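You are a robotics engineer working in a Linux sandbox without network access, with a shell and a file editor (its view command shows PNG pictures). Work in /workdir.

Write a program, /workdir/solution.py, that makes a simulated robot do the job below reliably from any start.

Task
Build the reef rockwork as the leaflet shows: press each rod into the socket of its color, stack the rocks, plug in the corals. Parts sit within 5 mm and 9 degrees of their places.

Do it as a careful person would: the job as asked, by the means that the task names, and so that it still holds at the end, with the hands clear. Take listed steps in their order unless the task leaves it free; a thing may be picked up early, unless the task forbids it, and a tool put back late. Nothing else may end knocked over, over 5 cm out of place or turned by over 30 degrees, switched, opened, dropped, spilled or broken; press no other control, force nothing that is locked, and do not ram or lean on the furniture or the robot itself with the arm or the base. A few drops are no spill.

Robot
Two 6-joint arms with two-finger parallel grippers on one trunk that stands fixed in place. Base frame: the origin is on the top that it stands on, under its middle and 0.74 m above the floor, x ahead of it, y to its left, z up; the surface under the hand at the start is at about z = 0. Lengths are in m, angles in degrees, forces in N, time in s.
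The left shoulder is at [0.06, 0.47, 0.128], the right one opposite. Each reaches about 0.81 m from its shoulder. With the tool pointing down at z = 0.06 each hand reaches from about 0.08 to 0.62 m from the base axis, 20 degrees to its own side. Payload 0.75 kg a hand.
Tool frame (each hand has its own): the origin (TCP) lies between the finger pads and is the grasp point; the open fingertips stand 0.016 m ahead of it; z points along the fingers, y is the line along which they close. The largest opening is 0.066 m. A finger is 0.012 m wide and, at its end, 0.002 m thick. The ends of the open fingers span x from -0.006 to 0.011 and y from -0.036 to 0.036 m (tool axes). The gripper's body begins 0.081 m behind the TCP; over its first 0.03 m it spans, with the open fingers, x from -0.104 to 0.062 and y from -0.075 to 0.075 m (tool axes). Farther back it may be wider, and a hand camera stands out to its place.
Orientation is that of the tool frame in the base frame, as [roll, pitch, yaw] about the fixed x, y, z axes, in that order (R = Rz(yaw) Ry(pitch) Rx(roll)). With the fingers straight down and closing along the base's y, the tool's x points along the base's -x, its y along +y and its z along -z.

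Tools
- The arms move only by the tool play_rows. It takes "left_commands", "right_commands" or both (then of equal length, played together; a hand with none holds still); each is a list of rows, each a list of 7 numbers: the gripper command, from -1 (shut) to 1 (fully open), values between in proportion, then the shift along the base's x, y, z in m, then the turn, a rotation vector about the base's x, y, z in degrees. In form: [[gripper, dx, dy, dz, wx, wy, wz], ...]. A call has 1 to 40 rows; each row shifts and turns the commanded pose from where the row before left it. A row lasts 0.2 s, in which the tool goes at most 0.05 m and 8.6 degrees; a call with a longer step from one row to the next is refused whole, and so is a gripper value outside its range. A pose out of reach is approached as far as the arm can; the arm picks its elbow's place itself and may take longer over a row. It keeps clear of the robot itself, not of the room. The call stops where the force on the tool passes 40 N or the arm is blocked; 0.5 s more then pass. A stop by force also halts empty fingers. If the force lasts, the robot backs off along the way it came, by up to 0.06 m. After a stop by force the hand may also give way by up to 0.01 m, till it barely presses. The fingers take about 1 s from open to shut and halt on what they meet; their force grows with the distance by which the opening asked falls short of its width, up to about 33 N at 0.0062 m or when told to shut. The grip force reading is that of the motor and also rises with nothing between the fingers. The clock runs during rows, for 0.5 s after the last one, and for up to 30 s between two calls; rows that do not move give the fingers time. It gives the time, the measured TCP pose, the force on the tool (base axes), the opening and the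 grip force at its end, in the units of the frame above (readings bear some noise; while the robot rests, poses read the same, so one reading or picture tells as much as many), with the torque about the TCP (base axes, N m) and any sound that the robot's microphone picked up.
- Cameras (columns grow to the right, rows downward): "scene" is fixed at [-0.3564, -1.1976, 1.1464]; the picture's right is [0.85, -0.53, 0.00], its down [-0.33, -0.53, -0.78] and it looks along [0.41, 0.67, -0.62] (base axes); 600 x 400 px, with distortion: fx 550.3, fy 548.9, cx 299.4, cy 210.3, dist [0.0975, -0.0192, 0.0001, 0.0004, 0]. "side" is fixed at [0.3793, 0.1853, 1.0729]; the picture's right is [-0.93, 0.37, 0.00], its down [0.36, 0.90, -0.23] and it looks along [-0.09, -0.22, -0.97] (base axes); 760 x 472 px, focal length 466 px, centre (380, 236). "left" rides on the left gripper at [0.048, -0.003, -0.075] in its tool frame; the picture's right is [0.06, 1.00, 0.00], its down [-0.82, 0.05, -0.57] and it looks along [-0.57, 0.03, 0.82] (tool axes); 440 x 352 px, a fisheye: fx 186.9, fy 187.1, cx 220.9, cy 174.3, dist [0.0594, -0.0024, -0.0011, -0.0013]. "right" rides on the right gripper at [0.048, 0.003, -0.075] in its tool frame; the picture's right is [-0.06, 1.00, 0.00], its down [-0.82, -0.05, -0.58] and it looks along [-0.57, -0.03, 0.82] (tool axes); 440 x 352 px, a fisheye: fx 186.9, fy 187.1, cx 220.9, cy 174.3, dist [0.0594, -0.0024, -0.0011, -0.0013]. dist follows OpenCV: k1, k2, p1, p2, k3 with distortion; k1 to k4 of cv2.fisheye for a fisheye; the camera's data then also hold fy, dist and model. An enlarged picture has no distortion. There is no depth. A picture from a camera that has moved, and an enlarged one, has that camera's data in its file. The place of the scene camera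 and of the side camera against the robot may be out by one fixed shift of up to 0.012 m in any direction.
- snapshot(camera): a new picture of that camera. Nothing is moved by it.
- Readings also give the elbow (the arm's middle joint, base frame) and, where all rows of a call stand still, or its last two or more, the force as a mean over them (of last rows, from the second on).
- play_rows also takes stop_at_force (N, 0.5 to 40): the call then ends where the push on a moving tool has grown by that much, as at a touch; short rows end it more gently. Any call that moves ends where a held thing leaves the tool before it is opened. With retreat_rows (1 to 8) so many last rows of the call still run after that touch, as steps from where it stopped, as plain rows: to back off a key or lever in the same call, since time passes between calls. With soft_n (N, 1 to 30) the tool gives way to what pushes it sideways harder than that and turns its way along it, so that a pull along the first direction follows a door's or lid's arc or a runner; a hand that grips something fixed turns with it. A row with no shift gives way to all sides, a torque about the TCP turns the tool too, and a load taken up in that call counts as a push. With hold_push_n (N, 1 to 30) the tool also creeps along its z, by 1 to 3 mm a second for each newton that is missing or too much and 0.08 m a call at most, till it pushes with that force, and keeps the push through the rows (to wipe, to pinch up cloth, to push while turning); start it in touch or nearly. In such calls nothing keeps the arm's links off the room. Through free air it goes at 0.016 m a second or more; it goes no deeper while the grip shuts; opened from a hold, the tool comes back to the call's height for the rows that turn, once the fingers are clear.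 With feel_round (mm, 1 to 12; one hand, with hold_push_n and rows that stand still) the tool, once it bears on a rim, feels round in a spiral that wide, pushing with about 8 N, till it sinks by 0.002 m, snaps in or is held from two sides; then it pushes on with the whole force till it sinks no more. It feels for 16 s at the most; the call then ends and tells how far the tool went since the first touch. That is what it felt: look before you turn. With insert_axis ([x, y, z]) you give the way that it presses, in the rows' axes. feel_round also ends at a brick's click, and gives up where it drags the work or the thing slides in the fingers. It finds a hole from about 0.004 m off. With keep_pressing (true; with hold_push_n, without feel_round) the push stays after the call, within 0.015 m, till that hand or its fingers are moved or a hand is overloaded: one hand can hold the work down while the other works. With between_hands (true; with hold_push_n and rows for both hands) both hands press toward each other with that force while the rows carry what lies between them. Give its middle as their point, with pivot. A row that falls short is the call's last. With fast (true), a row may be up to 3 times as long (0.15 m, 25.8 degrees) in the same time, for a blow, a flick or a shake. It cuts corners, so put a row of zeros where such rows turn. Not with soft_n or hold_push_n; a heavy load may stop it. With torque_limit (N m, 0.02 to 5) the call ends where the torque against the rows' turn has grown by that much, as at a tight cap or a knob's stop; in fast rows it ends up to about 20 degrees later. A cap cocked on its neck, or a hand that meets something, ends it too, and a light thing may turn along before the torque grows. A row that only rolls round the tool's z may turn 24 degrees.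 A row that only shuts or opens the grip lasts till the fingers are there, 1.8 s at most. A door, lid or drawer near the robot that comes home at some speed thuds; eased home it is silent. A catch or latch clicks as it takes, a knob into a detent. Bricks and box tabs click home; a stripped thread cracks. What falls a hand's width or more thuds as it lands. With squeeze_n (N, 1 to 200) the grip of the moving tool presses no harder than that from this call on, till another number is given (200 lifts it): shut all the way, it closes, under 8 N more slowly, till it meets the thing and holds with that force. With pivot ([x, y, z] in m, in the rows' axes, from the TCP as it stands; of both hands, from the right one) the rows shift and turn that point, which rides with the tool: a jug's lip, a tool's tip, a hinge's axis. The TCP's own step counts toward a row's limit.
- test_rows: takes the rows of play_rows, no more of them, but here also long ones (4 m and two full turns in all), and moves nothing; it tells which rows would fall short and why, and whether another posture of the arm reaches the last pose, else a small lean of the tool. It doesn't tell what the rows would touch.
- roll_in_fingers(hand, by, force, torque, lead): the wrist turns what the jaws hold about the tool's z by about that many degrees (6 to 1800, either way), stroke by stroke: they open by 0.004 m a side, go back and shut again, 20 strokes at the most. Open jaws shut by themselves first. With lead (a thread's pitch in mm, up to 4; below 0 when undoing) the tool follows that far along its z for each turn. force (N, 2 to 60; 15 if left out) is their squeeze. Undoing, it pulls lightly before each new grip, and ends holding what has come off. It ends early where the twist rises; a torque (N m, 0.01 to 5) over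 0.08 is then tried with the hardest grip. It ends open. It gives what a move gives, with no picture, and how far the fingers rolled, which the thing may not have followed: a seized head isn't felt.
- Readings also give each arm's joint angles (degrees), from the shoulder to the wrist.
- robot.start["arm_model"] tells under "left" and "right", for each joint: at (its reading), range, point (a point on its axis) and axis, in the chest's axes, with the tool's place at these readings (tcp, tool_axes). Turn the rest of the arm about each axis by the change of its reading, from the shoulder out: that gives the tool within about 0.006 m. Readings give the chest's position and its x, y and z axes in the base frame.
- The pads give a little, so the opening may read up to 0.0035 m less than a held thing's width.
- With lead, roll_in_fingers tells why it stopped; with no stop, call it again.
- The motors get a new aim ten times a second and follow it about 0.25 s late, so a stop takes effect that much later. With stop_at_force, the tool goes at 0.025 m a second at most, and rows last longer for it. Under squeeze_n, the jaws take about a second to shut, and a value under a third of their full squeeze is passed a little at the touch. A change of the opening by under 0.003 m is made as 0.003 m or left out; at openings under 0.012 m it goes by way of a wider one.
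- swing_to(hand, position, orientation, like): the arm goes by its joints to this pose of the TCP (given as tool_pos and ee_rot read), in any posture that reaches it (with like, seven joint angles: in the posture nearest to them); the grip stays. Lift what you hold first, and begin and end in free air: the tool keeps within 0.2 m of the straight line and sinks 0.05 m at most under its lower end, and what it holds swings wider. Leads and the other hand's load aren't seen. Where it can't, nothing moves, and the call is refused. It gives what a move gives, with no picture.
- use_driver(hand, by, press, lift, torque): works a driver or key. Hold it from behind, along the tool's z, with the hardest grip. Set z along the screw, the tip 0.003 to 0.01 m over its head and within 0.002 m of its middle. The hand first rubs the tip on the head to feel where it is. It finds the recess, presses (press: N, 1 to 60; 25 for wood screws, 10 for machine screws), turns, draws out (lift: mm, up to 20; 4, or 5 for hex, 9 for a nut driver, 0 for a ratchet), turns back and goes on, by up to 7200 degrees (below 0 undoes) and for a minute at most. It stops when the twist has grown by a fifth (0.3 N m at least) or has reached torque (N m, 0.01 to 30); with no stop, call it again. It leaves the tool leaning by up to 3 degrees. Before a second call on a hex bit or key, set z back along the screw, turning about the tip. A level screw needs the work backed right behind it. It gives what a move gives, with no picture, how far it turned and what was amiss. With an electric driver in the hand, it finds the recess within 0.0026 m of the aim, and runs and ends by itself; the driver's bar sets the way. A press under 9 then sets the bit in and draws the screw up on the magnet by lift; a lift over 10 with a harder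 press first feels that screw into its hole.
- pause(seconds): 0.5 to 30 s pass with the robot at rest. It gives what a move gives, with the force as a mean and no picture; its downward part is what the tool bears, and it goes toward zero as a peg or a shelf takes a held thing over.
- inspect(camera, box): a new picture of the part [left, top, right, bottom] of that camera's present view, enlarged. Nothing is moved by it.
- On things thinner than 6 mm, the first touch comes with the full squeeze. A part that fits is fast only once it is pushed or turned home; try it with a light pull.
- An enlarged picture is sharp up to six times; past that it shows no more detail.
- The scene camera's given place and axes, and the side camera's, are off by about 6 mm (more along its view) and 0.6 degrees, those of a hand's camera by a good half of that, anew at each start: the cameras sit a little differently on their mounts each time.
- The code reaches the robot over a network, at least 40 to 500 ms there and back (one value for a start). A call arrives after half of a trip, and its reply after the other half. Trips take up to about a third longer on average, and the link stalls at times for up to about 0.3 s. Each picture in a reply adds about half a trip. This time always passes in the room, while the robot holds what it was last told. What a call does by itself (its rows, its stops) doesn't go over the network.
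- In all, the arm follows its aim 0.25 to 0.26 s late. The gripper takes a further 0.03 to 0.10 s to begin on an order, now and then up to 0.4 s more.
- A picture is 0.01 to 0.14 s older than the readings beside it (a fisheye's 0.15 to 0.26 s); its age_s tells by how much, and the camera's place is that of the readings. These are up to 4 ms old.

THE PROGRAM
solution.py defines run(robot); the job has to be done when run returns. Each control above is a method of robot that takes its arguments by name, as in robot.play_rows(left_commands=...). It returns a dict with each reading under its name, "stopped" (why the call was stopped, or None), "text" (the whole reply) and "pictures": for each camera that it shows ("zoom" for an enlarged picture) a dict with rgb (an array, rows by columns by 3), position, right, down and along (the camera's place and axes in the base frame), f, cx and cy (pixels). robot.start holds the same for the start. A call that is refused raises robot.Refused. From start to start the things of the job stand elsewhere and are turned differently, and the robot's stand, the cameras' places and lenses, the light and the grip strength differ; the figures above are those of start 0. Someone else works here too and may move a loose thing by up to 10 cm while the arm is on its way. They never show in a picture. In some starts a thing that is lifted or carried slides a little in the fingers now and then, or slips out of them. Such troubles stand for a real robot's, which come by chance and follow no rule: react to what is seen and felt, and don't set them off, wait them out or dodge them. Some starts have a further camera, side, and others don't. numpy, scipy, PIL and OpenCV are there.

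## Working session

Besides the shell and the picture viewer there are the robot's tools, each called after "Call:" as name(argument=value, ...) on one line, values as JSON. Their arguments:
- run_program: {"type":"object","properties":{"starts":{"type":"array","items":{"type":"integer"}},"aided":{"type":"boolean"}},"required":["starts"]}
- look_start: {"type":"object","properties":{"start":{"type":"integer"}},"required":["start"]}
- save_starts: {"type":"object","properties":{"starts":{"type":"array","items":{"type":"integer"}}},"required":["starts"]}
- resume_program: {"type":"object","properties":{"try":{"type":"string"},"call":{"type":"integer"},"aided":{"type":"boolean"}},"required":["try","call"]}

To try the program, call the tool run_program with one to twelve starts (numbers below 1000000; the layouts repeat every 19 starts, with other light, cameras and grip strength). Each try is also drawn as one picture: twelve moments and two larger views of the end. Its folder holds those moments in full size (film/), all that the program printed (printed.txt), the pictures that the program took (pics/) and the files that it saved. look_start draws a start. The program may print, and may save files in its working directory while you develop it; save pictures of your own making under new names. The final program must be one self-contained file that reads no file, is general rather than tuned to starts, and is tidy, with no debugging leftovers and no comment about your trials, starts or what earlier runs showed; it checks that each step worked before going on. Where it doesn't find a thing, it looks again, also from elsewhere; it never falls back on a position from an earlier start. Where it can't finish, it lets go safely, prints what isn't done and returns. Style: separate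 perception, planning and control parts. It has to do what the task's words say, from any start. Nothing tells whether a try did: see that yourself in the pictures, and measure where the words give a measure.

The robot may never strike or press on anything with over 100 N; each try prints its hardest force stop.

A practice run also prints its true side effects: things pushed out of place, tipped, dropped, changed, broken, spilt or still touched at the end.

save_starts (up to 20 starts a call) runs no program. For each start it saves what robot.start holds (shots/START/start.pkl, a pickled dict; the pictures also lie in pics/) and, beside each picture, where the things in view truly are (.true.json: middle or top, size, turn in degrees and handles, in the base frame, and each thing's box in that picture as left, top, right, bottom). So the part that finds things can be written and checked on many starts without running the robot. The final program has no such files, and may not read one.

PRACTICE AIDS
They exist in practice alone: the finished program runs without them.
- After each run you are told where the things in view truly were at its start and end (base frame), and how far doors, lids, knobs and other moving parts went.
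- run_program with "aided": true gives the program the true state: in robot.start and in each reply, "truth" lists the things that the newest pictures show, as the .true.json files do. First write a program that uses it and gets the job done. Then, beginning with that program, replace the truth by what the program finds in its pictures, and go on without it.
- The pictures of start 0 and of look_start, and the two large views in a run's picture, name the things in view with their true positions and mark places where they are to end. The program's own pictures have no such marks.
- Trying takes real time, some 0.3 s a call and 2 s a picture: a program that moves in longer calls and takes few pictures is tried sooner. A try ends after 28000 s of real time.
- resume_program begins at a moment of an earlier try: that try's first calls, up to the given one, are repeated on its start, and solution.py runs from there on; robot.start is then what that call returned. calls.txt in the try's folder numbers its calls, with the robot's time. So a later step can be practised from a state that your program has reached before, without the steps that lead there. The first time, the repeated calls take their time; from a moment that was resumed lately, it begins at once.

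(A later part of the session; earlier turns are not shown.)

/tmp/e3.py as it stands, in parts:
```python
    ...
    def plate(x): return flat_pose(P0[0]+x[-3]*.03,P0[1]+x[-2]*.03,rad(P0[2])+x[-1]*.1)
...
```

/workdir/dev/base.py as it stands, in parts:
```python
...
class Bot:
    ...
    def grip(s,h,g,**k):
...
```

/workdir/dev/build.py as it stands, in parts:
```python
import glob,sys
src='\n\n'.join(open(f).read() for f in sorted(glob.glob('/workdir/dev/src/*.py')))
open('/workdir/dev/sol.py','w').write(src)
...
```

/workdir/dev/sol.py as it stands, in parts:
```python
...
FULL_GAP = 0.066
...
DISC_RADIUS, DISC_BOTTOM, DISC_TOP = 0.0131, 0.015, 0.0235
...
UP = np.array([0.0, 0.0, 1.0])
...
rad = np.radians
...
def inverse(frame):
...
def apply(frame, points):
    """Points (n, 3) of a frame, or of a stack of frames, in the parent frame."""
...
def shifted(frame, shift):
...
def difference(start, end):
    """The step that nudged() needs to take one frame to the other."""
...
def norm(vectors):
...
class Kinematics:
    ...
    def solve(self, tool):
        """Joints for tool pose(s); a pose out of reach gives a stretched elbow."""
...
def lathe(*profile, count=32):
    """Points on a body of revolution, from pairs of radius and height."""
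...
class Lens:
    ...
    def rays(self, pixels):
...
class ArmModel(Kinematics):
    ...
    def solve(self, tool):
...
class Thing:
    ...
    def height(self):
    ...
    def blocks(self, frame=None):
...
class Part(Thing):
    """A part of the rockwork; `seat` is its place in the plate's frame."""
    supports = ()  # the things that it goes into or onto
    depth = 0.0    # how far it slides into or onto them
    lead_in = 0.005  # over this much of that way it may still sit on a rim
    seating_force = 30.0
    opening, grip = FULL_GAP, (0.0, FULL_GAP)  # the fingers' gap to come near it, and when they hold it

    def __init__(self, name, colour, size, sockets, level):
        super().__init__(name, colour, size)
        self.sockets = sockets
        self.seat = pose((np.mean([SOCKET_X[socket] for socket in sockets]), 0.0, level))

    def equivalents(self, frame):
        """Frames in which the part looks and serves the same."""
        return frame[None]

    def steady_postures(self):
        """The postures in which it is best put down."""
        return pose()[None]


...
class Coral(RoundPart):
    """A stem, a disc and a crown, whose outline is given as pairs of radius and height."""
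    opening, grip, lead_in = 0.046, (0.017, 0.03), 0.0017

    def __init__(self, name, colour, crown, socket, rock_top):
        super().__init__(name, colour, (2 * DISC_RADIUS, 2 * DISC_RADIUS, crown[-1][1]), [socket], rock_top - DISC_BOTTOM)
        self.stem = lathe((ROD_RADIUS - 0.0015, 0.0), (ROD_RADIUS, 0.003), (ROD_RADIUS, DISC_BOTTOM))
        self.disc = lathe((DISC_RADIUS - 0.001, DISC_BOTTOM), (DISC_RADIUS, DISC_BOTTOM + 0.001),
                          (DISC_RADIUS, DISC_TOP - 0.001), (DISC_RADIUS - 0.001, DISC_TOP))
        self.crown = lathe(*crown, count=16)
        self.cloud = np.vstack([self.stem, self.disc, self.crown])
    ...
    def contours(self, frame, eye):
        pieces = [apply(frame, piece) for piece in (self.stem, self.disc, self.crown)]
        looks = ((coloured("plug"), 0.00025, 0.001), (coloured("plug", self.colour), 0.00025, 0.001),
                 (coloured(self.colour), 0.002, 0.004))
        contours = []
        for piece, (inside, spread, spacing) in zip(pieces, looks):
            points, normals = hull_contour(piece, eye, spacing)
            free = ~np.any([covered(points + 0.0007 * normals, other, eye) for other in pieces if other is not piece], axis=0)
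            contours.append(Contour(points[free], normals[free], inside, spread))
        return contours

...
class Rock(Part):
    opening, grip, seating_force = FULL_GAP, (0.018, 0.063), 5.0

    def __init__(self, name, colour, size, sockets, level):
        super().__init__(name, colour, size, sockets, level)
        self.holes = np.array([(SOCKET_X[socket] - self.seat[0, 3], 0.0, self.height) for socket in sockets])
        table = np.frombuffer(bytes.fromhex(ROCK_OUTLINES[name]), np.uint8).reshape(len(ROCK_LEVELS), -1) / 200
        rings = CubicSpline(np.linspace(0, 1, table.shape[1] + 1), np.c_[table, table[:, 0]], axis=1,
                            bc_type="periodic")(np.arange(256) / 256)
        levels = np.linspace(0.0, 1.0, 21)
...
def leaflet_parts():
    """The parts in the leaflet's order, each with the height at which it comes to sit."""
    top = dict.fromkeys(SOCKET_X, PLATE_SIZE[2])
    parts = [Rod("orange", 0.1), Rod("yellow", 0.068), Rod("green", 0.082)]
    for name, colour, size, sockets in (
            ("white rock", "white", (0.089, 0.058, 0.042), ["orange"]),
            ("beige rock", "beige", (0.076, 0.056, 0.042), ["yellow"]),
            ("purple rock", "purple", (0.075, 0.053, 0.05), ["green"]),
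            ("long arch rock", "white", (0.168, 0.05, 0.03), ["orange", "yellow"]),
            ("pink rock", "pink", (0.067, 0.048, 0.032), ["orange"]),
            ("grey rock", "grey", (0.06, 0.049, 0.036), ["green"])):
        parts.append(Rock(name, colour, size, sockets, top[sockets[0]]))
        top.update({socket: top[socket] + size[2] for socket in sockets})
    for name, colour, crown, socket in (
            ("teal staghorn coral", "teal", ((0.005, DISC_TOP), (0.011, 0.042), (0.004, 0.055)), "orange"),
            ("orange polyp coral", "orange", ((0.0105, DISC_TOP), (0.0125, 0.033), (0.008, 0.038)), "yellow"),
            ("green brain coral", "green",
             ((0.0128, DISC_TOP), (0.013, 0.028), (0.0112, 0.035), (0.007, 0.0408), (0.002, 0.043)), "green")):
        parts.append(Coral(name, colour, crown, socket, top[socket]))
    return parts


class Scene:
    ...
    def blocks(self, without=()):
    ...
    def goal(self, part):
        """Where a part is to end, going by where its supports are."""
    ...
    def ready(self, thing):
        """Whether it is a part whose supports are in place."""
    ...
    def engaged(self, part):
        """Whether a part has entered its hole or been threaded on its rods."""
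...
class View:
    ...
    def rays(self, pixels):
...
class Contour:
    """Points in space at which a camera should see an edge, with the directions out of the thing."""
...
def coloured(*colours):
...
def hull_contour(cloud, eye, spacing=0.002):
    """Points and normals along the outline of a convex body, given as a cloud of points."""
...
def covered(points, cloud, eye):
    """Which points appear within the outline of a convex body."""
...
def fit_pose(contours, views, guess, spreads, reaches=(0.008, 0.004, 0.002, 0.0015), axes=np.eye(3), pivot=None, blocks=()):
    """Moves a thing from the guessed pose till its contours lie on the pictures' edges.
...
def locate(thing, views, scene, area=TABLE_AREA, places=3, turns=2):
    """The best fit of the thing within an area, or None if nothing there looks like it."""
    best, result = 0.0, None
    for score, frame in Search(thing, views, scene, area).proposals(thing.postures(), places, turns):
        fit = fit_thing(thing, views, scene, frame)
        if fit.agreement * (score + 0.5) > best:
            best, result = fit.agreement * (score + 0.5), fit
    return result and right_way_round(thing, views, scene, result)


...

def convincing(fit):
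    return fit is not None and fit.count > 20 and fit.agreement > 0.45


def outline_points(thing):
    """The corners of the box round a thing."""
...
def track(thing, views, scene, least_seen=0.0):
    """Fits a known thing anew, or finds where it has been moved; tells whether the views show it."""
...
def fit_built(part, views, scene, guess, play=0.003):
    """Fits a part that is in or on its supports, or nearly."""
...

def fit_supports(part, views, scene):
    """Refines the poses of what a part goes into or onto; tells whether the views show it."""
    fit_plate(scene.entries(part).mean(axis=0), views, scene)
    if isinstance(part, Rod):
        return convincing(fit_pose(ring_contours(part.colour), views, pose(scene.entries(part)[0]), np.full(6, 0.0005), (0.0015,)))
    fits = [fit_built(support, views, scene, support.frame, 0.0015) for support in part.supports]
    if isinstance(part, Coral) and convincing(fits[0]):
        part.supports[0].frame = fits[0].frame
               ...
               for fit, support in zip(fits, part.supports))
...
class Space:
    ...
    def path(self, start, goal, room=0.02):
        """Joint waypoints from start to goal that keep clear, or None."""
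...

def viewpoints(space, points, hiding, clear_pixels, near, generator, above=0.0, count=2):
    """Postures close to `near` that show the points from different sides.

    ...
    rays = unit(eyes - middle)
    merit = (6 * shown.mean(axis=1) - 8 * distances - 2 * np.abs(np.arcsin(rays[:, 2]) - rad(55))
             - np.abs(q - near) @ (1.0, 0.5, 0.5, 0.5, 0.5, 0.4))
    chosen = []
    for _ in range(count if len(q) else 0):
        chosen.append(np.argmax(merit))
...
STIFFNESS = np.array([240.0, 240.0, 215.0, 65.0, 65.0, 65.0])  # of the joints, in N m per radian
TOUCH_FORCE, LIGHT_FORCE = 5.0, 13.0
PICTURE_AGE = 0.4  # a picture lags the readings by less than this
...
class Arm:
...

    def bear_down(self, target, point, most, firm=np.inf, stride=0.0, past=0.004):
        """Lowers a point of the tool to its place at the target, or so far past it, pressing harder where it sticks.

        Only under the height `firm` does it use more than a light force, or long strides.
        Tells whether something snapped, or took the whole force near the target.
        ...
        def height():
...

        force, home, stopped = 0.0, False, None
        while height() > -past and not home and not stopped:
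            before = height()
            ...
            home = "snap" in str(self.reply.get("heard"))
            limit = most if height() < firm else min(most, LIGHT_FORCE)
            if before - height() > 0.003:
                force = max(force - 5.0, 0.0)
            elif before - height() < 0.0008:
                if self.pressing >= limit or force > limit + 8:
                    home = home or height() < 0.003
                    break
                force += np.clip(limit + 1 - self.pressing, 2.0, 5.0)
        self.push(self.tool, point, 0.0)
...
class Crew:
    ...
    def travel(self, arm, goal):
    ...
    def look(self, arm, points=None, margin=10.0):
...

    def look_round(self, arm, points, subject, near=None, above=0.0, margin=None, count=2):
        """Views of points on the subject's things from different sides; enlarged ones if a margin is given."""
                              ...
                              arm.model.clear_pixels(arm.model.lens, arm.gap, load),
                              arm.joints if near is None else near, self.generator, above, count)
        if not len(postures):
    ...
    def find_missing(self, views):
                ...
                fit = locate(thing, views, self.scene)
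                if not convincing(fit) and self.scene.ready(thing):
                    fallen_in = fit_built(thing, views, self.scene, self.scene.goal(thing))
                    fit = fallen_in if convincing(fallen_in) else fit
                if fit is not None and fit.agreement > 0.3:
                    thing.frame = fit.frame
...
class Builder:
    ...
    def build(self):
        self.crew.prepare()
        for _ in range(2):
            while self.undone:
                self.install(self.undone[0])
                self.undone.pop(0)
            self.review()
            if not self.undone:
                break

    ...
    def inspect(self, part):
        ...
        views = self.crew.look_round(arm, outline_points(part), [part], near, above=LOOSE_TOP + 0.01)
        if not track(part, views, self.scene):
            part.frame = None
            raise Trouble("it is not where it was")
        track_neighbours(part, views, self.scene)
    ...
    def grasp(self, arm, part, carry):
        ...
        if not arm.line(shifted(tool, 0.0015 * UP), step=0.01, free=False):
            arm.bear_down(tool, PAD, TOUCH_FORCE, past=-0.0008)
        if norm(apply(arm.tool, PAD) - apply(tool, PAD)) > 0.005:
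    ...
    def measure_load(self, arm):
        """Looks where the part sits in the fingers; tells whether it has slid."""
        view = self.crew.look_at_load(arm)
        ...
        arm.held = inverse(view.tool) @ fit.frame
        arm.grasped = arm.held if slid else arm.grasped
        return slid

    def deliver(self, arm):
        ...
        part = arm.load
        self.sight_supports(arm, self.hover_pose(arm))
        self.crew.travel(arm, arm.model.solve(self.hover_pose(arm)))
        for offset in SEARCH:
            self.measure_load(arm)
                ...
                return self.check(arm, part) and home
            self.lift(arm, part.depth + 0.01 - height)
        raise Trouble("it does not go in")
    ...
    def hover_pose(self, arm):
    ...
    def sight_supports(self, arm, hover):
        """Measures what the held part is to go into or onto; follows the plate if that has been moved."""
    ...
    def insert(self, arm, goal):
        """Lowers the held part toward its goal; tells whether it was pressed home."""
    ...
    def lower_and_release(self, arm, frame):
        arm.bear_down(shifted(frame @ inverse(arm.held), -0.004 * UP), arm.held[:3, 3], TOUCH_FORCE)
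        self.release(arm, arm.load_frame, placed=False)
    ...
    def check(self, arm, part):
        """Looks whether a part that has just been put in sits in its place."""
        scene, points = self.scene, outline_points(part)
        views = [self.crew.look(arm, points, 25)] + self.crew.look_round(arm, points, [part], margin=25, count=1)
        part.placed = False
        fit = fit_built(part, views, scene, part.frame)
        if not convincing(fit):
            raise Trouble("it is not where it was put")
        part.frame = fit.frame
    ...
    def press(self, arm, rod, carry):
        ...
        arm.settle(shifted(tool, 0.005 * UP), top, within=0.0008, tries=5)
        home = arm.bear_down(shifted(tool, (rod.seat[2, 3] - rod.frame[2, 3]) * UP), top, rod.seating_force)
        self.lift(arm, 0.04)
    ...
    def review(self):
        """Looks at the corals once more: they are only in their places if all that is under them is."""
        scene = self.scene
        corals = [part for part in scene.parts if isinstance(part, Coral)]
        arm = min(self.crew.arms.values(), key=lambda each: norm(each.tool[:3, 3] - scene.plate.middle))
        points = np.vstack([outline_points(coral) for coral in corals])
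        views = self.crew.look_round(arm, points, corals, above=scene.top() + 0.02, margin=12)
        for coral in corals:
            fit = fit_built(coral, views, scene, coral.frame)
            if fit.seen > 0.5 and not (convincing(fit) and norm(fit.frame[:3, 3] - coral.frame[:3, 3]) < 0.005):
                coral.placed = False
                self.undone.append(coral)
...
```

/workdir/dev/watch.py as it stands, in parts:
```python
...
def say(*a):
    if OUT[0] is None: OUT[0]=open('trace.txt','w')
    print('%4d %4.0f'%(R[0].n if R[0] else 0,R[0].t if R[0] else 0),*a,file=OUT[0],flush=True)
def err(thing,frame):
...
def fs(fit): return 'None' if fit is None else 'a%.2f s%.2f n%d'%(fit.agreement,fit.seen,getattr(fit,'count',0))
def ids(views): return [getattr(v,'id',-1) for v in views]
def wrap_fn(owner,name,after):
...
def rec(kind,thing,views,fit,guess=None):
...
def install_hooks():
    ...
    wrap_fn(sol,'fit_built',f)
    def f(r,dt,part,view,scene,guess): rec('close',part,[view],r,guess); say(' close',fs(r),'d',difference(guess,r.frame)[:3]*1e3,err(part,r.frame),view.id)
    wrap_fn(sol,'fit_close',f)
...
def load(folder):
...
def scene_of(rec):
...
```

```bash
cd /workdir && cat > /tmp/s16.py <<'E'
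import sys; sys.path.insert(0,'/workdir/dev')
from watch import *
def mk(spread,spacing):
  def contours(self, frame, eye):
        pieces = [apply(frame, piece) for piece in (self.stem, self.disc, self.crown)]
        looks = ((coloured("plug"), 0.00025, 0.001), (coloured("plug", self.colour), 0.00025, 0.001),
                 (coloured(self.colour), spread, spacing))
        contours = []
        for piece, (inside, spr, spac) in zip(pieces, looks):
            points, normals = hull_contour(piece, eye, spac)
            free = ~np.any([covered(points + 0.0007 * normals, other, eye) for other in pieces if other is not piece], axis=0)
            contours.append(Contour(points[free], normals[free], inside, spr))
        return contours
  return contours
for f in ['022_start19','023_start1022','023_start1024']:
    L=load(f)
    for r in L['fits']:
        if r['kind'] in('built','track') and 'coral' in r['name'] and len(r['views'])<4 and (r['kind']=='built' or r['n'] in (568,)):
            sc,t=scene_of(r); V=L['V'][r['views']]; out=[]
            if 'polyp' in t.name: t.crown=lathe((0.0085, DISC_TOP), (0.013, 0.0345), (0.010, 0.038),count=16)
            hiding=sc.blocks([t]); goal=sc.goal(t)
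            for fn in (mk(.0015,.002),mk(.001,.0015)):
                Coral.contours=fn
                fits=[fit_pose(t.contours,V,shifted(goal,h*UP),(.001,.001,.002,.02,.02,0),(.002,.0015),blocks=hiding) for h in (0,.004,.008)]
                fit=max(fits,key=lambda x:x.agreement)
                out.append('| %s %s'%(' '.join('%.2f@%.1f'%(x.agreement,(x.frame[2,3]-goal[2,3])*1e3) for x in fits),difference(goal,fit.frame)[:3]*1e3))
            print(f[9:],t.name[:5],r['n'],*out,'T%.1f'%((r['truth'][t.name]['centre'][2]-t.height/2-goal[2,3])*1e3))
    del L
E
python3 /tmp/s16.py
```

```text
19 teal  516 | 0.84@-0.7 0.83@-0.5 0.61@5.1 [ 0.2 -0.1 -0.7] | 0.81@-0.7 0.80@-0.4 0.61@5.0 [ 0.2 -0.1 -0.7] T0.5
19 orang 560 | 0.82@2.9 0.85@3.6 0.60@9.2 [ 0.1 -0.   3.6] | 0.85@2.7 0.84@3.5 0.59@7.9 [0.3 0.2 2.7] T4.0
19 orang 583 | 0.79@0.3 0.42@5.5 0.24@7.3 [-0.9  0.2  0.3] | 0.80@0.2 0.81@0.6 0.40@7.0 [-1.   0.2  0.6] T1.0
19 green 646 | 0.97@0.2 0.97@0.3 0.63@8.1 [ 0.1 -0.1  0.2] | 0.97@0.3 0.98@0.4 0.59@8.1 [ 0.2 -0.1  0.4] T0.5
19 green 667 | 0.98@-0.3 0.97@-0.1 0.79@7.6 [-0.1 -0.1 -0.3] | 0.97@-0.1 0.97@0.1 0.75@7.5 [-0.1  0.1 -0.1] T0.5
1022 teal  517 | 0.70@-0.8 0.54@4.7 0.51@5.6 [-0.4  0.5 -0.8] | 0.69@-0.8 0.54@4.0 0.49@5.6 [-0.4  0.5 -0.8] T0.5
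1022 orang 559 | 0.56@0.6 0.55@0.5 0.39@10.9 [ 0.4 -0.2  0.6] | 0.45@-0.5 0.50@0.7 0.36@10.9 [ 1.1 -0.1  0.7] T0.0
1022 orang 568 | 0.63@-1.9 0.36@1.5 0.30@13.5 [ 0.7  0.2 -1.9] | 0.65@-1.7 0.37@1.8 0.27@13.5 [ 0.8  0.3 -1.7] T0.0
1024 teal  634 | 0.76@-0.3 0.73@0.1 0.57@6.4 [ 1.6 -0.2 -0.3] | 0.75@-0.3 0.74@0.1 0.58@5.9 [ 1.6 -0.2 -0.3] T0.5
1024 orang 691 | 0.41@-1.2 0.36@7.3 0.33@9.0 [ 0.8  0.  -1.2] | 0.41@-0.9 0.32@7.1 0.30@9.0 [ 0.3  0.4 -0.9] T0.0
1024 orang 713 | 0.86@-2.5 0.51@6.3 0.48@8.1 [ 1.3  0.6 -2.5] | 0.84@-2.5 0.48@6.3 0.46@8.1 [ 1.3  0.6 -2.5] T0.0
1024 green 761 | 0.81@0.8 0.82@1.2 0.71@7.7 [-0.4  0.1  1.2] | 0.84@1.1 0.84@1.4 0.66@7.5 [-0.4  0.   1.4] T0.5
1024 teal  765 | 0.85@2.5 0.84@3.2 0.85@3.5 [0.1 0.3 2.5] | 0.79@2.3 0.79@3.0 0.81@3.4 [-0.   0.3  3.4] T0.5
1024 orang 765 | 0.74@1.5 0.74@2.1 0.74@2.9 [0.8 0.9 2.1] | 0.75@1.2 0.74@1.8 0.74@2.2 [0.9 1.2 1.2] T0.0
1024 green 765 | 0.68@1.8 0.76@9.1 0.77@10.0 [-0.   0.7 10. ] | 0.71@2.0 0.69@2.3 0.69@9.9 [-0.1  0.6  2. ] T0.5
```

```bash
cd /workdir && grep -B3 -A2 "\*\* moved" runs/02[0-3]*/trace.txt | grep -v "^--" | sed -E 's/runs\///; s/trace.txt//' | cut -c1-190 | head -50
```

```text
021_start334/- 421  937  track beige rock a0.95 s1.00 m0.37 d [-1.4  1.4 -0.4] err [-3.2  2.8 -1.8] tilt 0/0 yaw 1 [120, 121]
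021_start334/- 421  937  track purple rock a0.97 s0.13 m0.40 d [-1.   1.8  0.1] err [-1.6  2.3 -0.9] tilt 1/0 yaw 3 [120, 121]
021_start334/- 421  937  carry right pitch 10 roll 0  0s
021_start334/: 422  940 ** moved beige rock [0.067, -0.233, 0.021] 47.0 0 -> [0.106, -0.297, 0.021] 42.0 0
021_start334/- 423  940  close a0.00 s1.00 m1.50 d [0. 0. 0.] err [-42.2  66.8  -1.8] tilt 0/0 yaw 6 122
021_start334/- 423  940 PRINT beige rock: it has moved
022_start19/- 210  385  check True 0.0 0.0 0.0 TRUE [-0.9  0.6  0. ] t0
022_start19/- 210  385 == white rock real 429
022_start19/- 210  385  carry right pitch 20 roll 0  0s
022_start19/: 214  399 ** moved white rock [0.56, -0.303, 0.021] 79.0 0 -> [0.56, -0.349, 0.021] 77.0 0
022_start19/: 215  399 ** moved white rock [0.56, -0.349, 0.021] 77.0 0 -> [0.561, -0.391, 0.021] 74.0 0
022_start19/- 215  399  track white rock a0.46 s1.00 n276 d [-0.3 -0.4 -2.3] err [ 0.9 86.5 -2.3] tilt 0/0 yaw 6 [64, 65]
022_start19/- 215  399 locate white rock a0.59 s0.80 n221 err [ 1.4 29.  -1.8] tilt 1/0 yaw 1 1s [64, 65]
022_start334/- 350  737  check True 1.0 -1.5 1.7 TRUE [-0.1 -0.6 -0. ] t0 y0
022_start334/- 350  737 == long arch rock real 812
022_start334/- 350  737  carry left pitch -0 roll 0  0s
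022_start334/: 354  751 ** moved long arch rock [0.334, 0.354, 0.015] -92.0 0 -> [0.314, 0.41, 0.015] -92.0 0
022_start334/- 355  751  track long arch rock a0.50 s0.95 n314 d [ 0.4 -0.1 -1.4] err [ 11.5 -52.1  -1.4] tilt 0/0 yaw 1 [89, 90]
022_start334/- 355  751 locate long arch rock a0.40 s0.71 n235 err [-8.9  3.9 -2.2] tilt 0/0 yaw -180 2s [89, 90]
022_start334/- 498 1048  settle [-0.2 -0.2  0.2]
022_start334/- 504 1058  down [-0.2 -0.2 19.2] 0:1(0.0 -0.2 15.4) 0:1(-0.3 0.3 11.9) 0:7(-0.2 1.5 11.4) 5:4(-0.5 0.8 11.1) 10:11(-0.7 0.5 10.6) 0:1(-1.1 1.0 10.6)
022_start334/- 504 1058 PRINT teal staghorn coral: it does not go in
022_start334/: 505 1060 ** moved pink rock [0.228, 0.185, 0.106] -82.0 0 -> [0.227, 0.184, 0.119] -81.0 1
022_start334/: 506 1062 ** moved pink rock [0.227, 0.184, 0.119] -81.0 1 -> [0.315, 0.123, 0.14] -68.0 6
022_start334/: 508 1066 ** moved pink rock [0.314, 0.123, 0.141] -68.0 6 -> [0.195, 0.186, 0.177] -66.0 6
022_start334/- 509 1066  plate a0.06 s0.17 n207 err [-1.6 19.7  0. ] tilt 0/0 yaw 1 [126, 127]
022_start334/- 509 1066  built pink rock a0.01 s0.79 n196 d [ 0.9 -1.1 -0.8] err [ 28.8   0.2 -72.7] tilt 0/6 yaw -16 [126, 127]
022_start334/- 509 1066  supports FAIL
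022_start334/- 509 1066 PRINT teal staghorn coral: looking for the plate
022_start334/: 510 1071 ** moved pink rock [0.196, 0.186, 0.177] -66.0 6 -> [0.28, 0.05, 0.165] -88.0 20
022_start334/- 513 1073  track plate a0.62 s0.63 n805 d [-0.2 -0.2  0. ] err [-3.3  2.9  0. ] tilt 0/0 yaw 1 [128, 129]
022_start334/- 513 1073 locate plate None  1s [128, 129]
022_start334/: 514 1079 ** moved pink rock [0.279, 0.048, 0.165] -88.0 20 -> [0.176, 0.206, 0.169] -87.0 10
022_start334/: 516 1082 ** moved pink rock [0.176, 0.206, 0.17] -87.0 10 -> [0.224, 0.175, 0.138] -70.0 3
022_start334/- 517 1082  plate a0.09 s0.18 n217 err [-1.9  7.2  0. ] tilt 0/0 yaw 1 [130, 131]
022_start334/- 517 1082  built pink rock a0.10 s0.71 n196 d [-0.1  1.4  1.6] err [ -0.4  13.6 -31.3] tilt 0/3 yaw -13 [130, 131]
022_start334/- 517 1082  supports FAIL
022_start334/- 517 1082 PRINT teal staghorn coral: looking for the plate
022_start334/: 518 1088 ** moved pink rock [0.224, 0.175, 0.138] -70.0 3 -> [0.234, 0.146, 0.181] -154.0 32
022_start334/- 521 1091  track plate a0.67 s0.69 n857 d [0.2 0.  0. ] err [-3.1  2.9  0. ] tilt 0/0 yaw 1 [132, 133]
022_start334/: 522 1097 ** moved pink rock [0.229, 0.144, 0.179] -153.0 32 -> [0.318, 0.113, 0.13] -86.0 12
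022_start334/: 524 1100 ** moved pink rock [0.318, 0.113, 0.13] -86.0 12 -> [0.186, 0.189, 0.16] -61.0 5
022_start334/- 525 1100  plate a0.05 s0.20 n250 err [-11.3  15.4  -0. ] tilt 0/0 yaw 1 [134, 135]
022_start334/- 525 1100  built pink rock a0.05 s0.81 n223 d [ 1.8 -1.5 -1.6] err [ 39.4  -3.4 -56.5] tilt 0/5 yaw -21 [134, 135]
022_start334/- 525 1100  supports FAIL
022_start334/- 525 1100 PRINT teal staghorn coral: looking for the plate
022_start334/- 525 1100 PRINT teal staghorn coral: the right arm cannot get a view of the plate
022_start334/: 526 1106 ** moved pink rock [0.186, 0.189, 0.16] -61.0 5 -> [0.082, 0.195, 0.042] -44.0 4
022_start334/- 527 1106  held a0.58 s0.56 n57 gap 24.1 d [ 0.3 -0.1 -0.2] [ 0.1  0.6 -0. ] err [-3.5  0.4  2.1] tilt 1/2 136
022_start334/: 528 1109 ** moved pink rock [0.081, 0.195, 0.041] -44.0 4 -> [0.08, 0.2, 0.016] -46.0 1
```

```bash
cd /workdir && python3 - <<'E'
def sub(p,*pairs):
    p='dev/src/'+p; s=open(p).read()
    for a,b in zip(pairs[::2],pairs[1::2]):
        assert s.count(a)==1,(p,a,s.count(a)); s=s.replace(a,b)
    open(p,'w').write(s)
open('dev/edit.py','w').write('''def sub(p,*pairs):
    p='/workdir/dev/src/'+p; s=open(p).read()
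    for a,b in zip(pairs[::2],pairs[1::2]):
        assert s.count(a)==1,(p,a,s.count(a)); s=s.replace(a,b)
    open(p,'w').write(s)
''')
sub('28_parts.py',"(coloured(self.colour), 0.002, 0.004))","(coloured(self.colour), 0.0015, 0.002))",
 "((0.0105, DISC_TOP), (0.0125, 0.033), (0.008, 0.038))","((0.0085, DISC_TOP), (0.013, 0.0345), (0.01, 0.038))",
 "    seating_force = 30.0\n","    forces = (13.0, 30.0)  # the most with which it is pressed there, and farther in\n",
 "opening, grip, lead_in = 0.046, (0.017, 0.03), 0.0017","opening, grip, lead_in, forces = 0.046, (0.017, 0.03), 0.0017, (20.0, 28.0)",
 "opening, grip, seating_force = FULL_GAP, (0.018, 0.063), 5.0","opening, grip, forces = FULL_GAP, (0.018, 0.063), (5.0, 5.0)")
sub('70_arm.py',"TOUCH_FORCE, LIGHT_FORCE = 5.0, 13.0","TOUCH = (5.0, 5.0)",
 "def bear_down(self, target, point, most, firm=np.inf, stride=0.0, past=0.004):","def bear_down(self, target, point, forces, firm=np.inf, stride=0.0, past=0.004):",
 "Only under the height `firm` does it use more than a light force, or long strides.","Under the height `firm` it uses up to the second of the two forces, not the first, and long strides.",
 """limit = most if height() < firm else min(most, LIGHT_FORCE)
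            if before - height() > 0.003:
                force = max(force - 5.0, 0.0)
            elif before - height() < 0.0008:
                if self.pressing >= limit or force > limit + 8:
                    home = home or height() < 0.003
                    break
                force +=""","""limit, stuck = forces[int(height() < firm)], before - height() < 0.0008
            if stopped or stuck and (self.pressing >= limit or force > limit + 8):
                home = home or height() < 0.003
                break
            if before - height() > 0.003:
                force = max(force - 5.0, 0.0)
            elif stuck:
                force +=""",
 """force, home, stopped = 0.0, False, None
        while height() > -past and not home and not stopped:""","""force, home = 0.0, False
        while height() > -past and not home:""")
sub('45_search.py',"""        if fit.agreement * (score + 0.5) > best:
            best, result = fit.agreement * (score + 0.5), fit
""","""        merit = fit.agreement * (score + 0.5) * np.clip(fit.seen / 0.15 - 1, 0.0, 1.0)
        if merit > best:
            best, result = merit, fit
""")
sub('47_track.py','''def convincing(fit):
    return fit is not None and fit.count > 20 and fit.agreement > 0.45
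''','''def convincing(fit, least=0.45):
    return fit is not None and fit.count > 20 and fit.agreement > least
''',
'''def fit_supports(part, views, scene):''','''def fit_placed(part, views, scene, guess):
    """The fit of a part that has been put in its place, or None if the views do not show it there."""
    if not isinstance(part, Coral):
        fit = fit_built(part, views, scene, guess)
        return fit if convincing(fit) else None
    # A coral's disc shows poorly on pale rock, so it is only sought along the axis of its hole.
    fit = max((fit_pose(part.contours, views, shifted(scene.goal(part), height * UP), (0.001, 0.001, 0.002, 0.02, 0.02, 0.0),
                        (0.002, 0.0015), blocks=scene.hiding(part)) for height in (0.0, 0.004, 0.008)),
              key=lambda each: each.agreement)
    return fit if convincing(fit, 0.35) else None


def plate_has_moved(view, scene):
    """Whether a view shows that the plate's rings, and the parts on it, are not where they were."""
    fit = fit_pose(lambda frame, eye: scene.plate.contours(frame, eye)[1:], [view], scene.plate.frame,
                   np.full(6, 0.0005), (0.0015,), blocks=scene.hiding(scene.plate))
    return fit.count > 30 and fit.agreement < 0.3


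def fit_supports(part, views, scene):''')
sub('75_crew.py',"""                if not convincing(fit) and self.scene.ready(thing):
                    fallen_in = fit_built(thing, views, self.scene, self.scene.goal(thing))
                    fit = fallen_in if convincing(fallen_in) else fit
""","""                in_place = self.scene.ready(thing) and fit_placed(thing, views, self.scene, self.scene.goal(thing))
                if in_place and (fit is None or in_place.agreement > fit.agreement - 0.1):
                    fit = in_place
""",
 "def look_round(self, arm, points, subject, near=None, above=0.0, margin=None, count=2):","def look_round(self, arm, points, subject, near=None, above=0.0, margin=None, slope=55):",
 "self.generator, above, count)","self.generator, above, rad(slope))")
sub('55_looks.py',"generator, above=0.0, count=2):","generator, above, slope):",
 '''"""Postures close to `near` that show the points from different sides.''','''"""Two postures close to `near` that show the points from different sides, looking down at about a slope.''',
 "np.arcsin(rays[:, 2]) - rad(55))","np.arcsin(rays[:, 2]) - slope)","range(count if len(q) else 0)","range(2 if len(q) else 0)")
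sub('80_job.py',"TOUCH_FORCE, past=-0.0008","TOUCH, past=-0.0008","arm.held[:3, 3], TOUCH_FORCE)","arm.held[:3, 3], TOUCH)",
"""        self.sight_supports(arm, self.hover_pose(arm))
        self.crew.travel(arm, arm.model.solve(self.hover_pose(arm)))
""","""        for _ in range(2):
            self.sight_supports(arm, self.hover_pose(arm))
            self.crew.travel(arm, arm.model.solve(self.hover_pose(arm)))
            if not plate_has_moved(self.crew.look(arm), self.scene):
                break
""","part.depth + 0.01 - height","part.depth + 0.005 - height",
"""        for _ in range(2):
            home = arm.bear_down(goal @ inverse(arm.held), arm.held[:3, 3], part.seating_force,
                                 part.depth - part.lead_in, 0.015 if is_rock else 0.0)
            if home and arm.gap > part.grip[0] or not self.measure_load(arm):
                break
        return home or is_rock
""","""        home = arm.bear_down(goal @ inverse(arm.held), arm.held[:3, 3], part.forces,
                             part.depth - part.lead_in, 0.015 if is_rock else 0.0)
        if not home or arm.gap < part.grip[0]:
            self.measure_load(arm)
        return home or is_rock
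""",
'''        """Looks where the part sits in the fingers; tells whether it has slid."""''','''        """Looks where the part sits in the fingers."""''',
"""        arm.grasped = arm.held if slid else arm.grasped
        return slid
""","""        arm.grasped = arm.held if slid else arm.grasped
""",
"""        scene, points = self.scene, outline_points(part)
        views = [self.crew.look(arm, points, 25)] + self.crew.look_round(arm, points, [part], margin=25, count=1)
        part.placed = False
        fit = fit_built(part, views, scene, part.frame)
        if not convincing(fit):
""","""        scene = self.scene
        views = self.crew.look_round(arm, outline_points(part), [part], margin=25, slope=45)
        part.placed = False
        fit = fit_placed(part, views, scene, part.frame)
        if fit is None:
""","top, rod.seating_force)","top, rod.forces)",
"""        if not track(part, views, self.scene):
            part.frame = None
""","""        fit = self.scene.engaged(part) and fit_placed(part, views, self.scene, part.frame)
        if fit:
            part.frame = fit.frame
        elif not track(part, views, self.scene):
            part.frame = None
""",
"""            fit = fit_built(coral, views, scene, coral.frame)
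            if fit.seen > 0.5 and not (convincing(fit) and norm(fit.frame[:3, 3] - coral.frame[:3, 3]) < 0.005):
""","""            fit = fit_built(coral, views, scene, coral.frame, 0.001)
            if fit.seen > 0.5 and not convincing(fit, 0.35):
""")
s=open('dev/watch.py').read()
s=s.replace("    def f(r,dt,part,view,scene,guess): rec('close'","""    def f(r,dt,part,views,scene,guess):
        if isinstance(part,Coral): rec('built',part,views,r,guess); say(' plugged',part.name,fs(r),*(('d',difference(guess,r.frame)[:3]*1e3,err(part,r.frame)) if r else ()),ids(views))
    wrap_fn(sol,'fit_placed',f)
    def f(r,dt,view,scene): r and say(' PLATE MOVED',view.id)
    wrap_fn(sol,'plate_has_moved',f)
    def f(r,dt,arm,q): say(' accepts',r)
    wrap_fn(Arm,'accepts',f)
    def f(r,dt,part,view,scene,guess): rec('close'""")
open('dev/watch.py','w').write(s)
E
python3 dev/build.py && python3 -m pyflakes dev/sol.py 2>&1 | head; cp dev/run_watch.py solution.py
```

```text
python3.13: No module named pyflakes
```

Call:
run_program(starts=[1009,1013,1010,1023], aided=true)

```text
start 1009: the program ran to its end; ended at 852 s after 391 calls; force stops 0; side effects: none; picture: runs/027_start1009/film.png
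truly, at the start (base frame, m): rock base plate middle [0.21, -0.106, 0.009], turned -94.0 degrees; white rock middle [0.012, -0.143, 0.021], turned -85.0 degrees; beige rock middle [0.085, -0.332, 0.021], turned 15.0 degrees; purple rock middle [0.374, -0.478, 0.025], turned -82.0 degrees; pink rock middle [0.438, 0.255, 0.016], turned -69.0 degrees; grey rock middle [0.318, 0.11, 0.018], turned -129.0 degrees; long arch rock middle [0.233, 0.162, 0.015], turned -90.0 degrees; teal staghorn coral middle [0.208, -0.572, 0.028], turned -154.0 degrees; orange polyp coral middle [0.198, -0.32, 0.014], turned 49.0 degrees; green brain coral middle [0.373, -0.069, 0.022], turned -9.0 degrees; orange rod middle [0.105, 0.204, 0.06], turned -114.0 degrees; yellow rod middle [0.083, 0.154, 0.044], turned -114.0 degrees; green rod middle [0.128, 0.255, 0.051], turned -114.0 degrees; leaflet middle [0.514, -0.17, 0.133], turned -88.0 degrees; rod holder middle [0.105, 0.204, 0.014], turned -114.0 degrees; frag holder middle [0.263, -0.39, 0.014], turned -69.0 degrees
truly, at the end (base frame, m): rock base plate middle [0.21, -0.106, 0.009], turned -94.0 degrees; white rock middle [0.217, -0.012, 0.039], turned -94.0 degrees; beige rock middle [0.085, -0.332, 0.021], turned 15.0 degrees; purple rock middle [0.374, -0.478, 0.025], turned -82.0 degrees; pink rock middle [0.438, 0.255, 0.016], turned -69.0 degrees; grey rock middle [0.318, 0.11, 0.018], turned -129.0 degrees; long arch rock middle [0.233, 0.162, 0.015], turned -90.0 degrees; teal staghorn coral middle [0.208, -0.572, 0.028], turned -154.0 degrees; orange polyp coral middle [0.198, -0.32, 0.014], turned 49.0 degrees; green brain coral middle [0.373, -0.069, 0.022], turned -9.0 degrees; orange rod middle [0.218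, -0.011, 0.056], turned -90.0 degrees; yellow rod middle [0.209, -0.121, 0.04], turned -128.0 degrees; green rod middle [0.202, -0.211, 0.047], turned -3.0 degrees; frag holder middle [0.263, -0.39, 0.014], turned -69.0 degrees; leaflet middle [0.514, -0.17, 0.133], turned -88.0 degrees
88 orange rod: the fingers met something
147 yellow rod: the fingers met something
299 beige rock: the fingers met something
313 beige rock: no arm can take it
320 beige rock: no arm can take it
327 beige rock: no arm can take it
334 beige rock: no arm can take it
341 beige rock: no arm can take it
348 beige rock: no arm can take it
356 beige rock: no arm can take it
363 beige rock: no arm can take it
370 beige rock: no arm can take it
377 beige rock: no arm can take it
384 beige rock: no arm can take it
387 Stopped: the beige rock could not be put in
391 Not done: beige rock, purple rock, long arch rock, pink rock, grey rock, teal staghorn coral, orange polyp coral, green brain coral.
calls 391 real 707 cpu 125

start 1013: the program ran to its end; ended at 1317 s after 754 calls; force stops 0; side effects: none; picture: runs/027_start1013/film.png
truly, at the start (base frame, m): rock base plate middle [0.276, 0.09, 0.009], turned 160.0 degrees; white rock middle [0.166, -0.141, 0.021], turned -14.0 degrees; beige rock middle [0.207, -0.378, 0.021], turned -89.0 degrees; purple rock middle [0.226, -0.464, 0.025], turned -172.0 degrees; pink rock middle [0.402, 0.264, 0.016], turned -136.0 degrees; grey rock middle [0.405, 0.425, 0.018], turned 105.0 degrees; long arch rock middle [0.289, 0.405, 0.015], turned -90.0 degrees; teal staghorn coral middle [0.438, -0.106, 0.028], turned -163.0 degrees; orange polyp coral middle [0.415, -0.23, 0.019], turned 161.0 degrees; green brain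 coral middle [0.123, -0.343, 0.022], turned -112.0 degrees; orange rod middle [0.178, 0.31, 0.06], turned -120.0 degrees; yellow rod middle [0.15, 0.263, 0.044], turned -120.0 degrees; green rod middle [0.205, 0.358, 0.051], turned -120.0 degrees; frag holder middle [0.35, -0.253, 0.014], turned -119.0 degrees; rod holder middle [0.178, 0.31, 0.014], turned -120.0 degrees; leaflet middle [0.621, 0.018, 0.133], turned -100.0 degrees
truly, at the end (base frame, m): rock base plate middle [0.274, 0.091, 0.009], turned 161.0 degrees; white rock middle [0.363, 0.062, 0.039], turned 160.0 degrees; beige rock middle [0.258, 0.096, 0.039], turned 161.0 degrees; purple rock middle [0.176, 0.125, 0.043], turned 160.0 degrees; pink rock middle [0.361, 0.06, 0.106], turned 160.0 degrees; grey rock middle [0.175, 0.125, 0.086], turned 160.0 degrees; long arch rock middle [0.311, 0.077, 0.075], turned 161.0 degrees; teal staghorn coral middle [0.362, 0.06, 0.136], turned -109.0 degrees; orange polyp coral middle [0.258, 0.094, 0.095], turned -94.0 degrees; green brain coral middle [0.174, 0.126, 0.111], turned 62.0 degrees; orange rod middle [0.363, 0.06, 0.056], turned -124.0 degrees; yellow rod middle [0.259, 0.096, 0.04], turned -123.0 degrees; green rod middle [0.174, 0.125, 0.047], turned -144.0 degrees; rod holder middle [0.175, 0.311, 0.014], turned -120.0 degrees; frag holder middle [0.35, -0.253, 0.014], turned -119.0 degrees
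525 teal staghorn coral: the fingers met something
754 The rockwork is built.
calls 754 real 1281 cpu 148

start 1010: the program ran to its end; ended at 1257 s after 652 calls; force stops 0; side effects: none; picture: runs/027_start1010/film.png
truly, at the start (base frame, m): rock base plate middle [0.266, 0.046, 0.009], turned -11.0 degrees; white rock middle [0.317, -0.203, 0.021], turned 168.0 degrees; beige rock middle [0.228, -0.32, 0.021], turned 162.0 degrees; purple rock middle [0.21, -0.501, 0.025], turned -96.0 degrees; pink rock middle [0.29, -0.094, 0.016], turned -88.0 degrees; grey rock middle [0.413, 0.232, 0.018], turned -30.0 degrees; long arch rock middle [0.298, 0.269, 0.015], turned 95.0 degrees; teal staghorn coral middle [0.409, -0.231, 0.028], turned 33.0 degrees; orange polyp coral middle [0.109, -0.286, 0.019], turned 85.0 degrees; green brain coral middle [0.416, -0.387, 0.022], turned -71.0 degrees; orange rod middle [0.166, 0.254, 0.06], turned -58.0 degrees; yellow rod middle [0.195, 0.207, 0.044], turned -58.0 degrees; green rod middle [0.138, 0.301, 0.051], turned -58.0 degrees; frag holder middle [0.33, -0.34, 0.014], turned -90.0 degrees; rod holder middle [0.166, 0.254, 0.014], turned -58.0 degrees; leaflet middle [0.598, -0.069, 0.133], turned -90.0 degrees
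truly, at the end (base frame, m): rock base plate middle [0.239, 0.043, 0.055], turned 1.0 degrees; white rock middle [0.311, -0.224, 0.021], turned -170.0 degrees; beige rock middle [0.228, -0.32, 0.021], turned 162.0 degrees; purple rock middle [0.21, -0.501, 0.025], turned -96.0 degrees; pink rock middle [0.29, -0.093, 0.016], turned -88.0 degrees; grey rock middle [0.727, 0.509, 0.018], turned -105.0 degrees; long arch rock middle [0.237, 0.433, 0.015], turned -82.0 degrees; teal staghorn coral middle [0.409, -0.231, 0.028], turned 33.0 degrees; orange polyp coral middle [0.109, -0.286, 0.019], turned 85.0 degrees; green brain coral middle [0.416, -0.387, 0.022], turned -71.0 degrees; orange rod middle [0.143, 0.081, 0.03], turned 137.0 degrees; yellow rod middle [0.254, 0.069, 0.039], turned 20.0 degrees; green rod middle [0.209, -0.443, 0.005], turned -29.0 degrees; frag holder middle [0.33, -0.34, 0.014], turned -90.0 degrees
88 orange rod: the left arm was stopped: stopped in row 11 (left hand): the held thing left the tool; the commanded pose is now the measured one
277 green rod: it does not go in
285 green rod: the left arm was stopped: stopped in row 5 (left hand): the held thing left the tool; the commanded pose is now the measured one
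333 green rod: the left arm was stopped: stopped in row 5 (left hand): the arm was blocked; the commanded pose is now the measured one
401 green rod: the left arm was stopped: stopped in row 5 (left hand): the held thing left the tool; the commanded pose is now the measured one
455 green rod: the left arm was stopped: stopped in row 6 (left hand): the held thing left the tool; the commanded pose is now the measured one
483 green rod: not found
542 green rod: the left arm was stopped: stopped in row 3 (left hand): the held thing left the tool; the commanded pose is now the measured one
588 green rod: the right arm was stopped: stopped in row 17 (right hand): the held thing left the tool; the commanded pose is now the measured one
624 green rod: no arm can take it
631 green rod: no arm can take it
638 green rod: no arm can take it
645 green rod: no arm can take it
648 Stopped: the green rod could not be put in
652 Not done: green rod, white rock, beige rock, purple rock, long arch rock, pink rock, grey rock, teal staghorn coral, orange polyp coral, green brain coral.
calls 652 real 1095 cpu 139

start 1023: the program ran to its end; ended at 1354 s after 713 calls; force stops 0; side effects: none; picture: runs/027_start1023/film.png
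truly, at the start (base frame, m): rock base plate middle [0.243, 0.173, 0.009], turned -170.0 degrees; white rock middle [0.316, -0.084, 0.021], turned 32.0 degrees; beige rock middle [0.455, -0.254, 0.021], turned 82.0 degrees; purple rock middle [0.19, -0.224, 0.025], turned -59.0 degrees; pink rock middle [0.434, 0.403, 0.016], turned 11.0 degrees; grey rock middle [0.024, 0.249, 0.018], turned -127.0 degrees; long arch rock middle [0.317, 0.423, 0.015], turned 98.0 degrees; teal staghorn coral middle [0.139, -0.36, 0.028], turned 144.0 degrees; orange polyp coral middle [0.442, 0.021, 0.019], turned 112.0 degrees; green brain coral middle [0.286, 0.035, 0.022], turned 47.0 degrees; orange rod middle [0.212, 0.372, 0.06], turned -87.0 degrees; yellow rod middle [0.215, 0.317, 0.044], turned -87.0 degrees; green rod middle [0.209, 0.427, 0.051], turned -87.0 degrees; frag holder middle [0.33, -0.24, 0.014], turned -90.0 degrees; rod holder middle [0.212, 0.372, 0.014], turned -87.0 degrees
truly, at the end (base frame, m): rock base plate middle [0.243, 0.173, 0.009], turned -170.0 degrees; white rock middle [0.337, 0.19, 0.039], turned -170.0 degrees; beige rock middle [0.226, 0.17, 0.039], turned -169.0 degrees; purple rock middle [0.139, 0.155, 0.043], turned -170.0 degrees; pink rock middle [0.335, 0.188, 0.106], turned -169.0 degrees; grey rock middle [0.14, 0.153, 0.086], turned -171.0 degrees; long arch rock middle [0.281, 0.179, 0.075], turned 10.0 degrees; teal staghorn coral middle [0.336, 0.189, 0.135], turned 176.0 degrees; orange polyp coral middle [0.227, 0.17, 0.094], turned 98.0 degrees; green brain coral middle [0.139, 0.154, 0.111], turned 30.0 degrees; orange rod middle [0.336, 0.189, 0.056], turned -97.0 degrees; yellow rod middle [0.228, 0.17,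 0.04], turned -110.0 degrees; green rod middle [0.139, 0.155, 0.047], turned -155.0 degrees; rod holder middle [0.207, 0.37, 0.014], turned -86.0 degrees; frag holder middle [0.33, -0.24, 0.014], turned -90.0 degrees
236 white rock: the fingers met something
253 white rock: the fingers met something
713 The rockwork is built.
calls 713 real 1300 cpu 157
```

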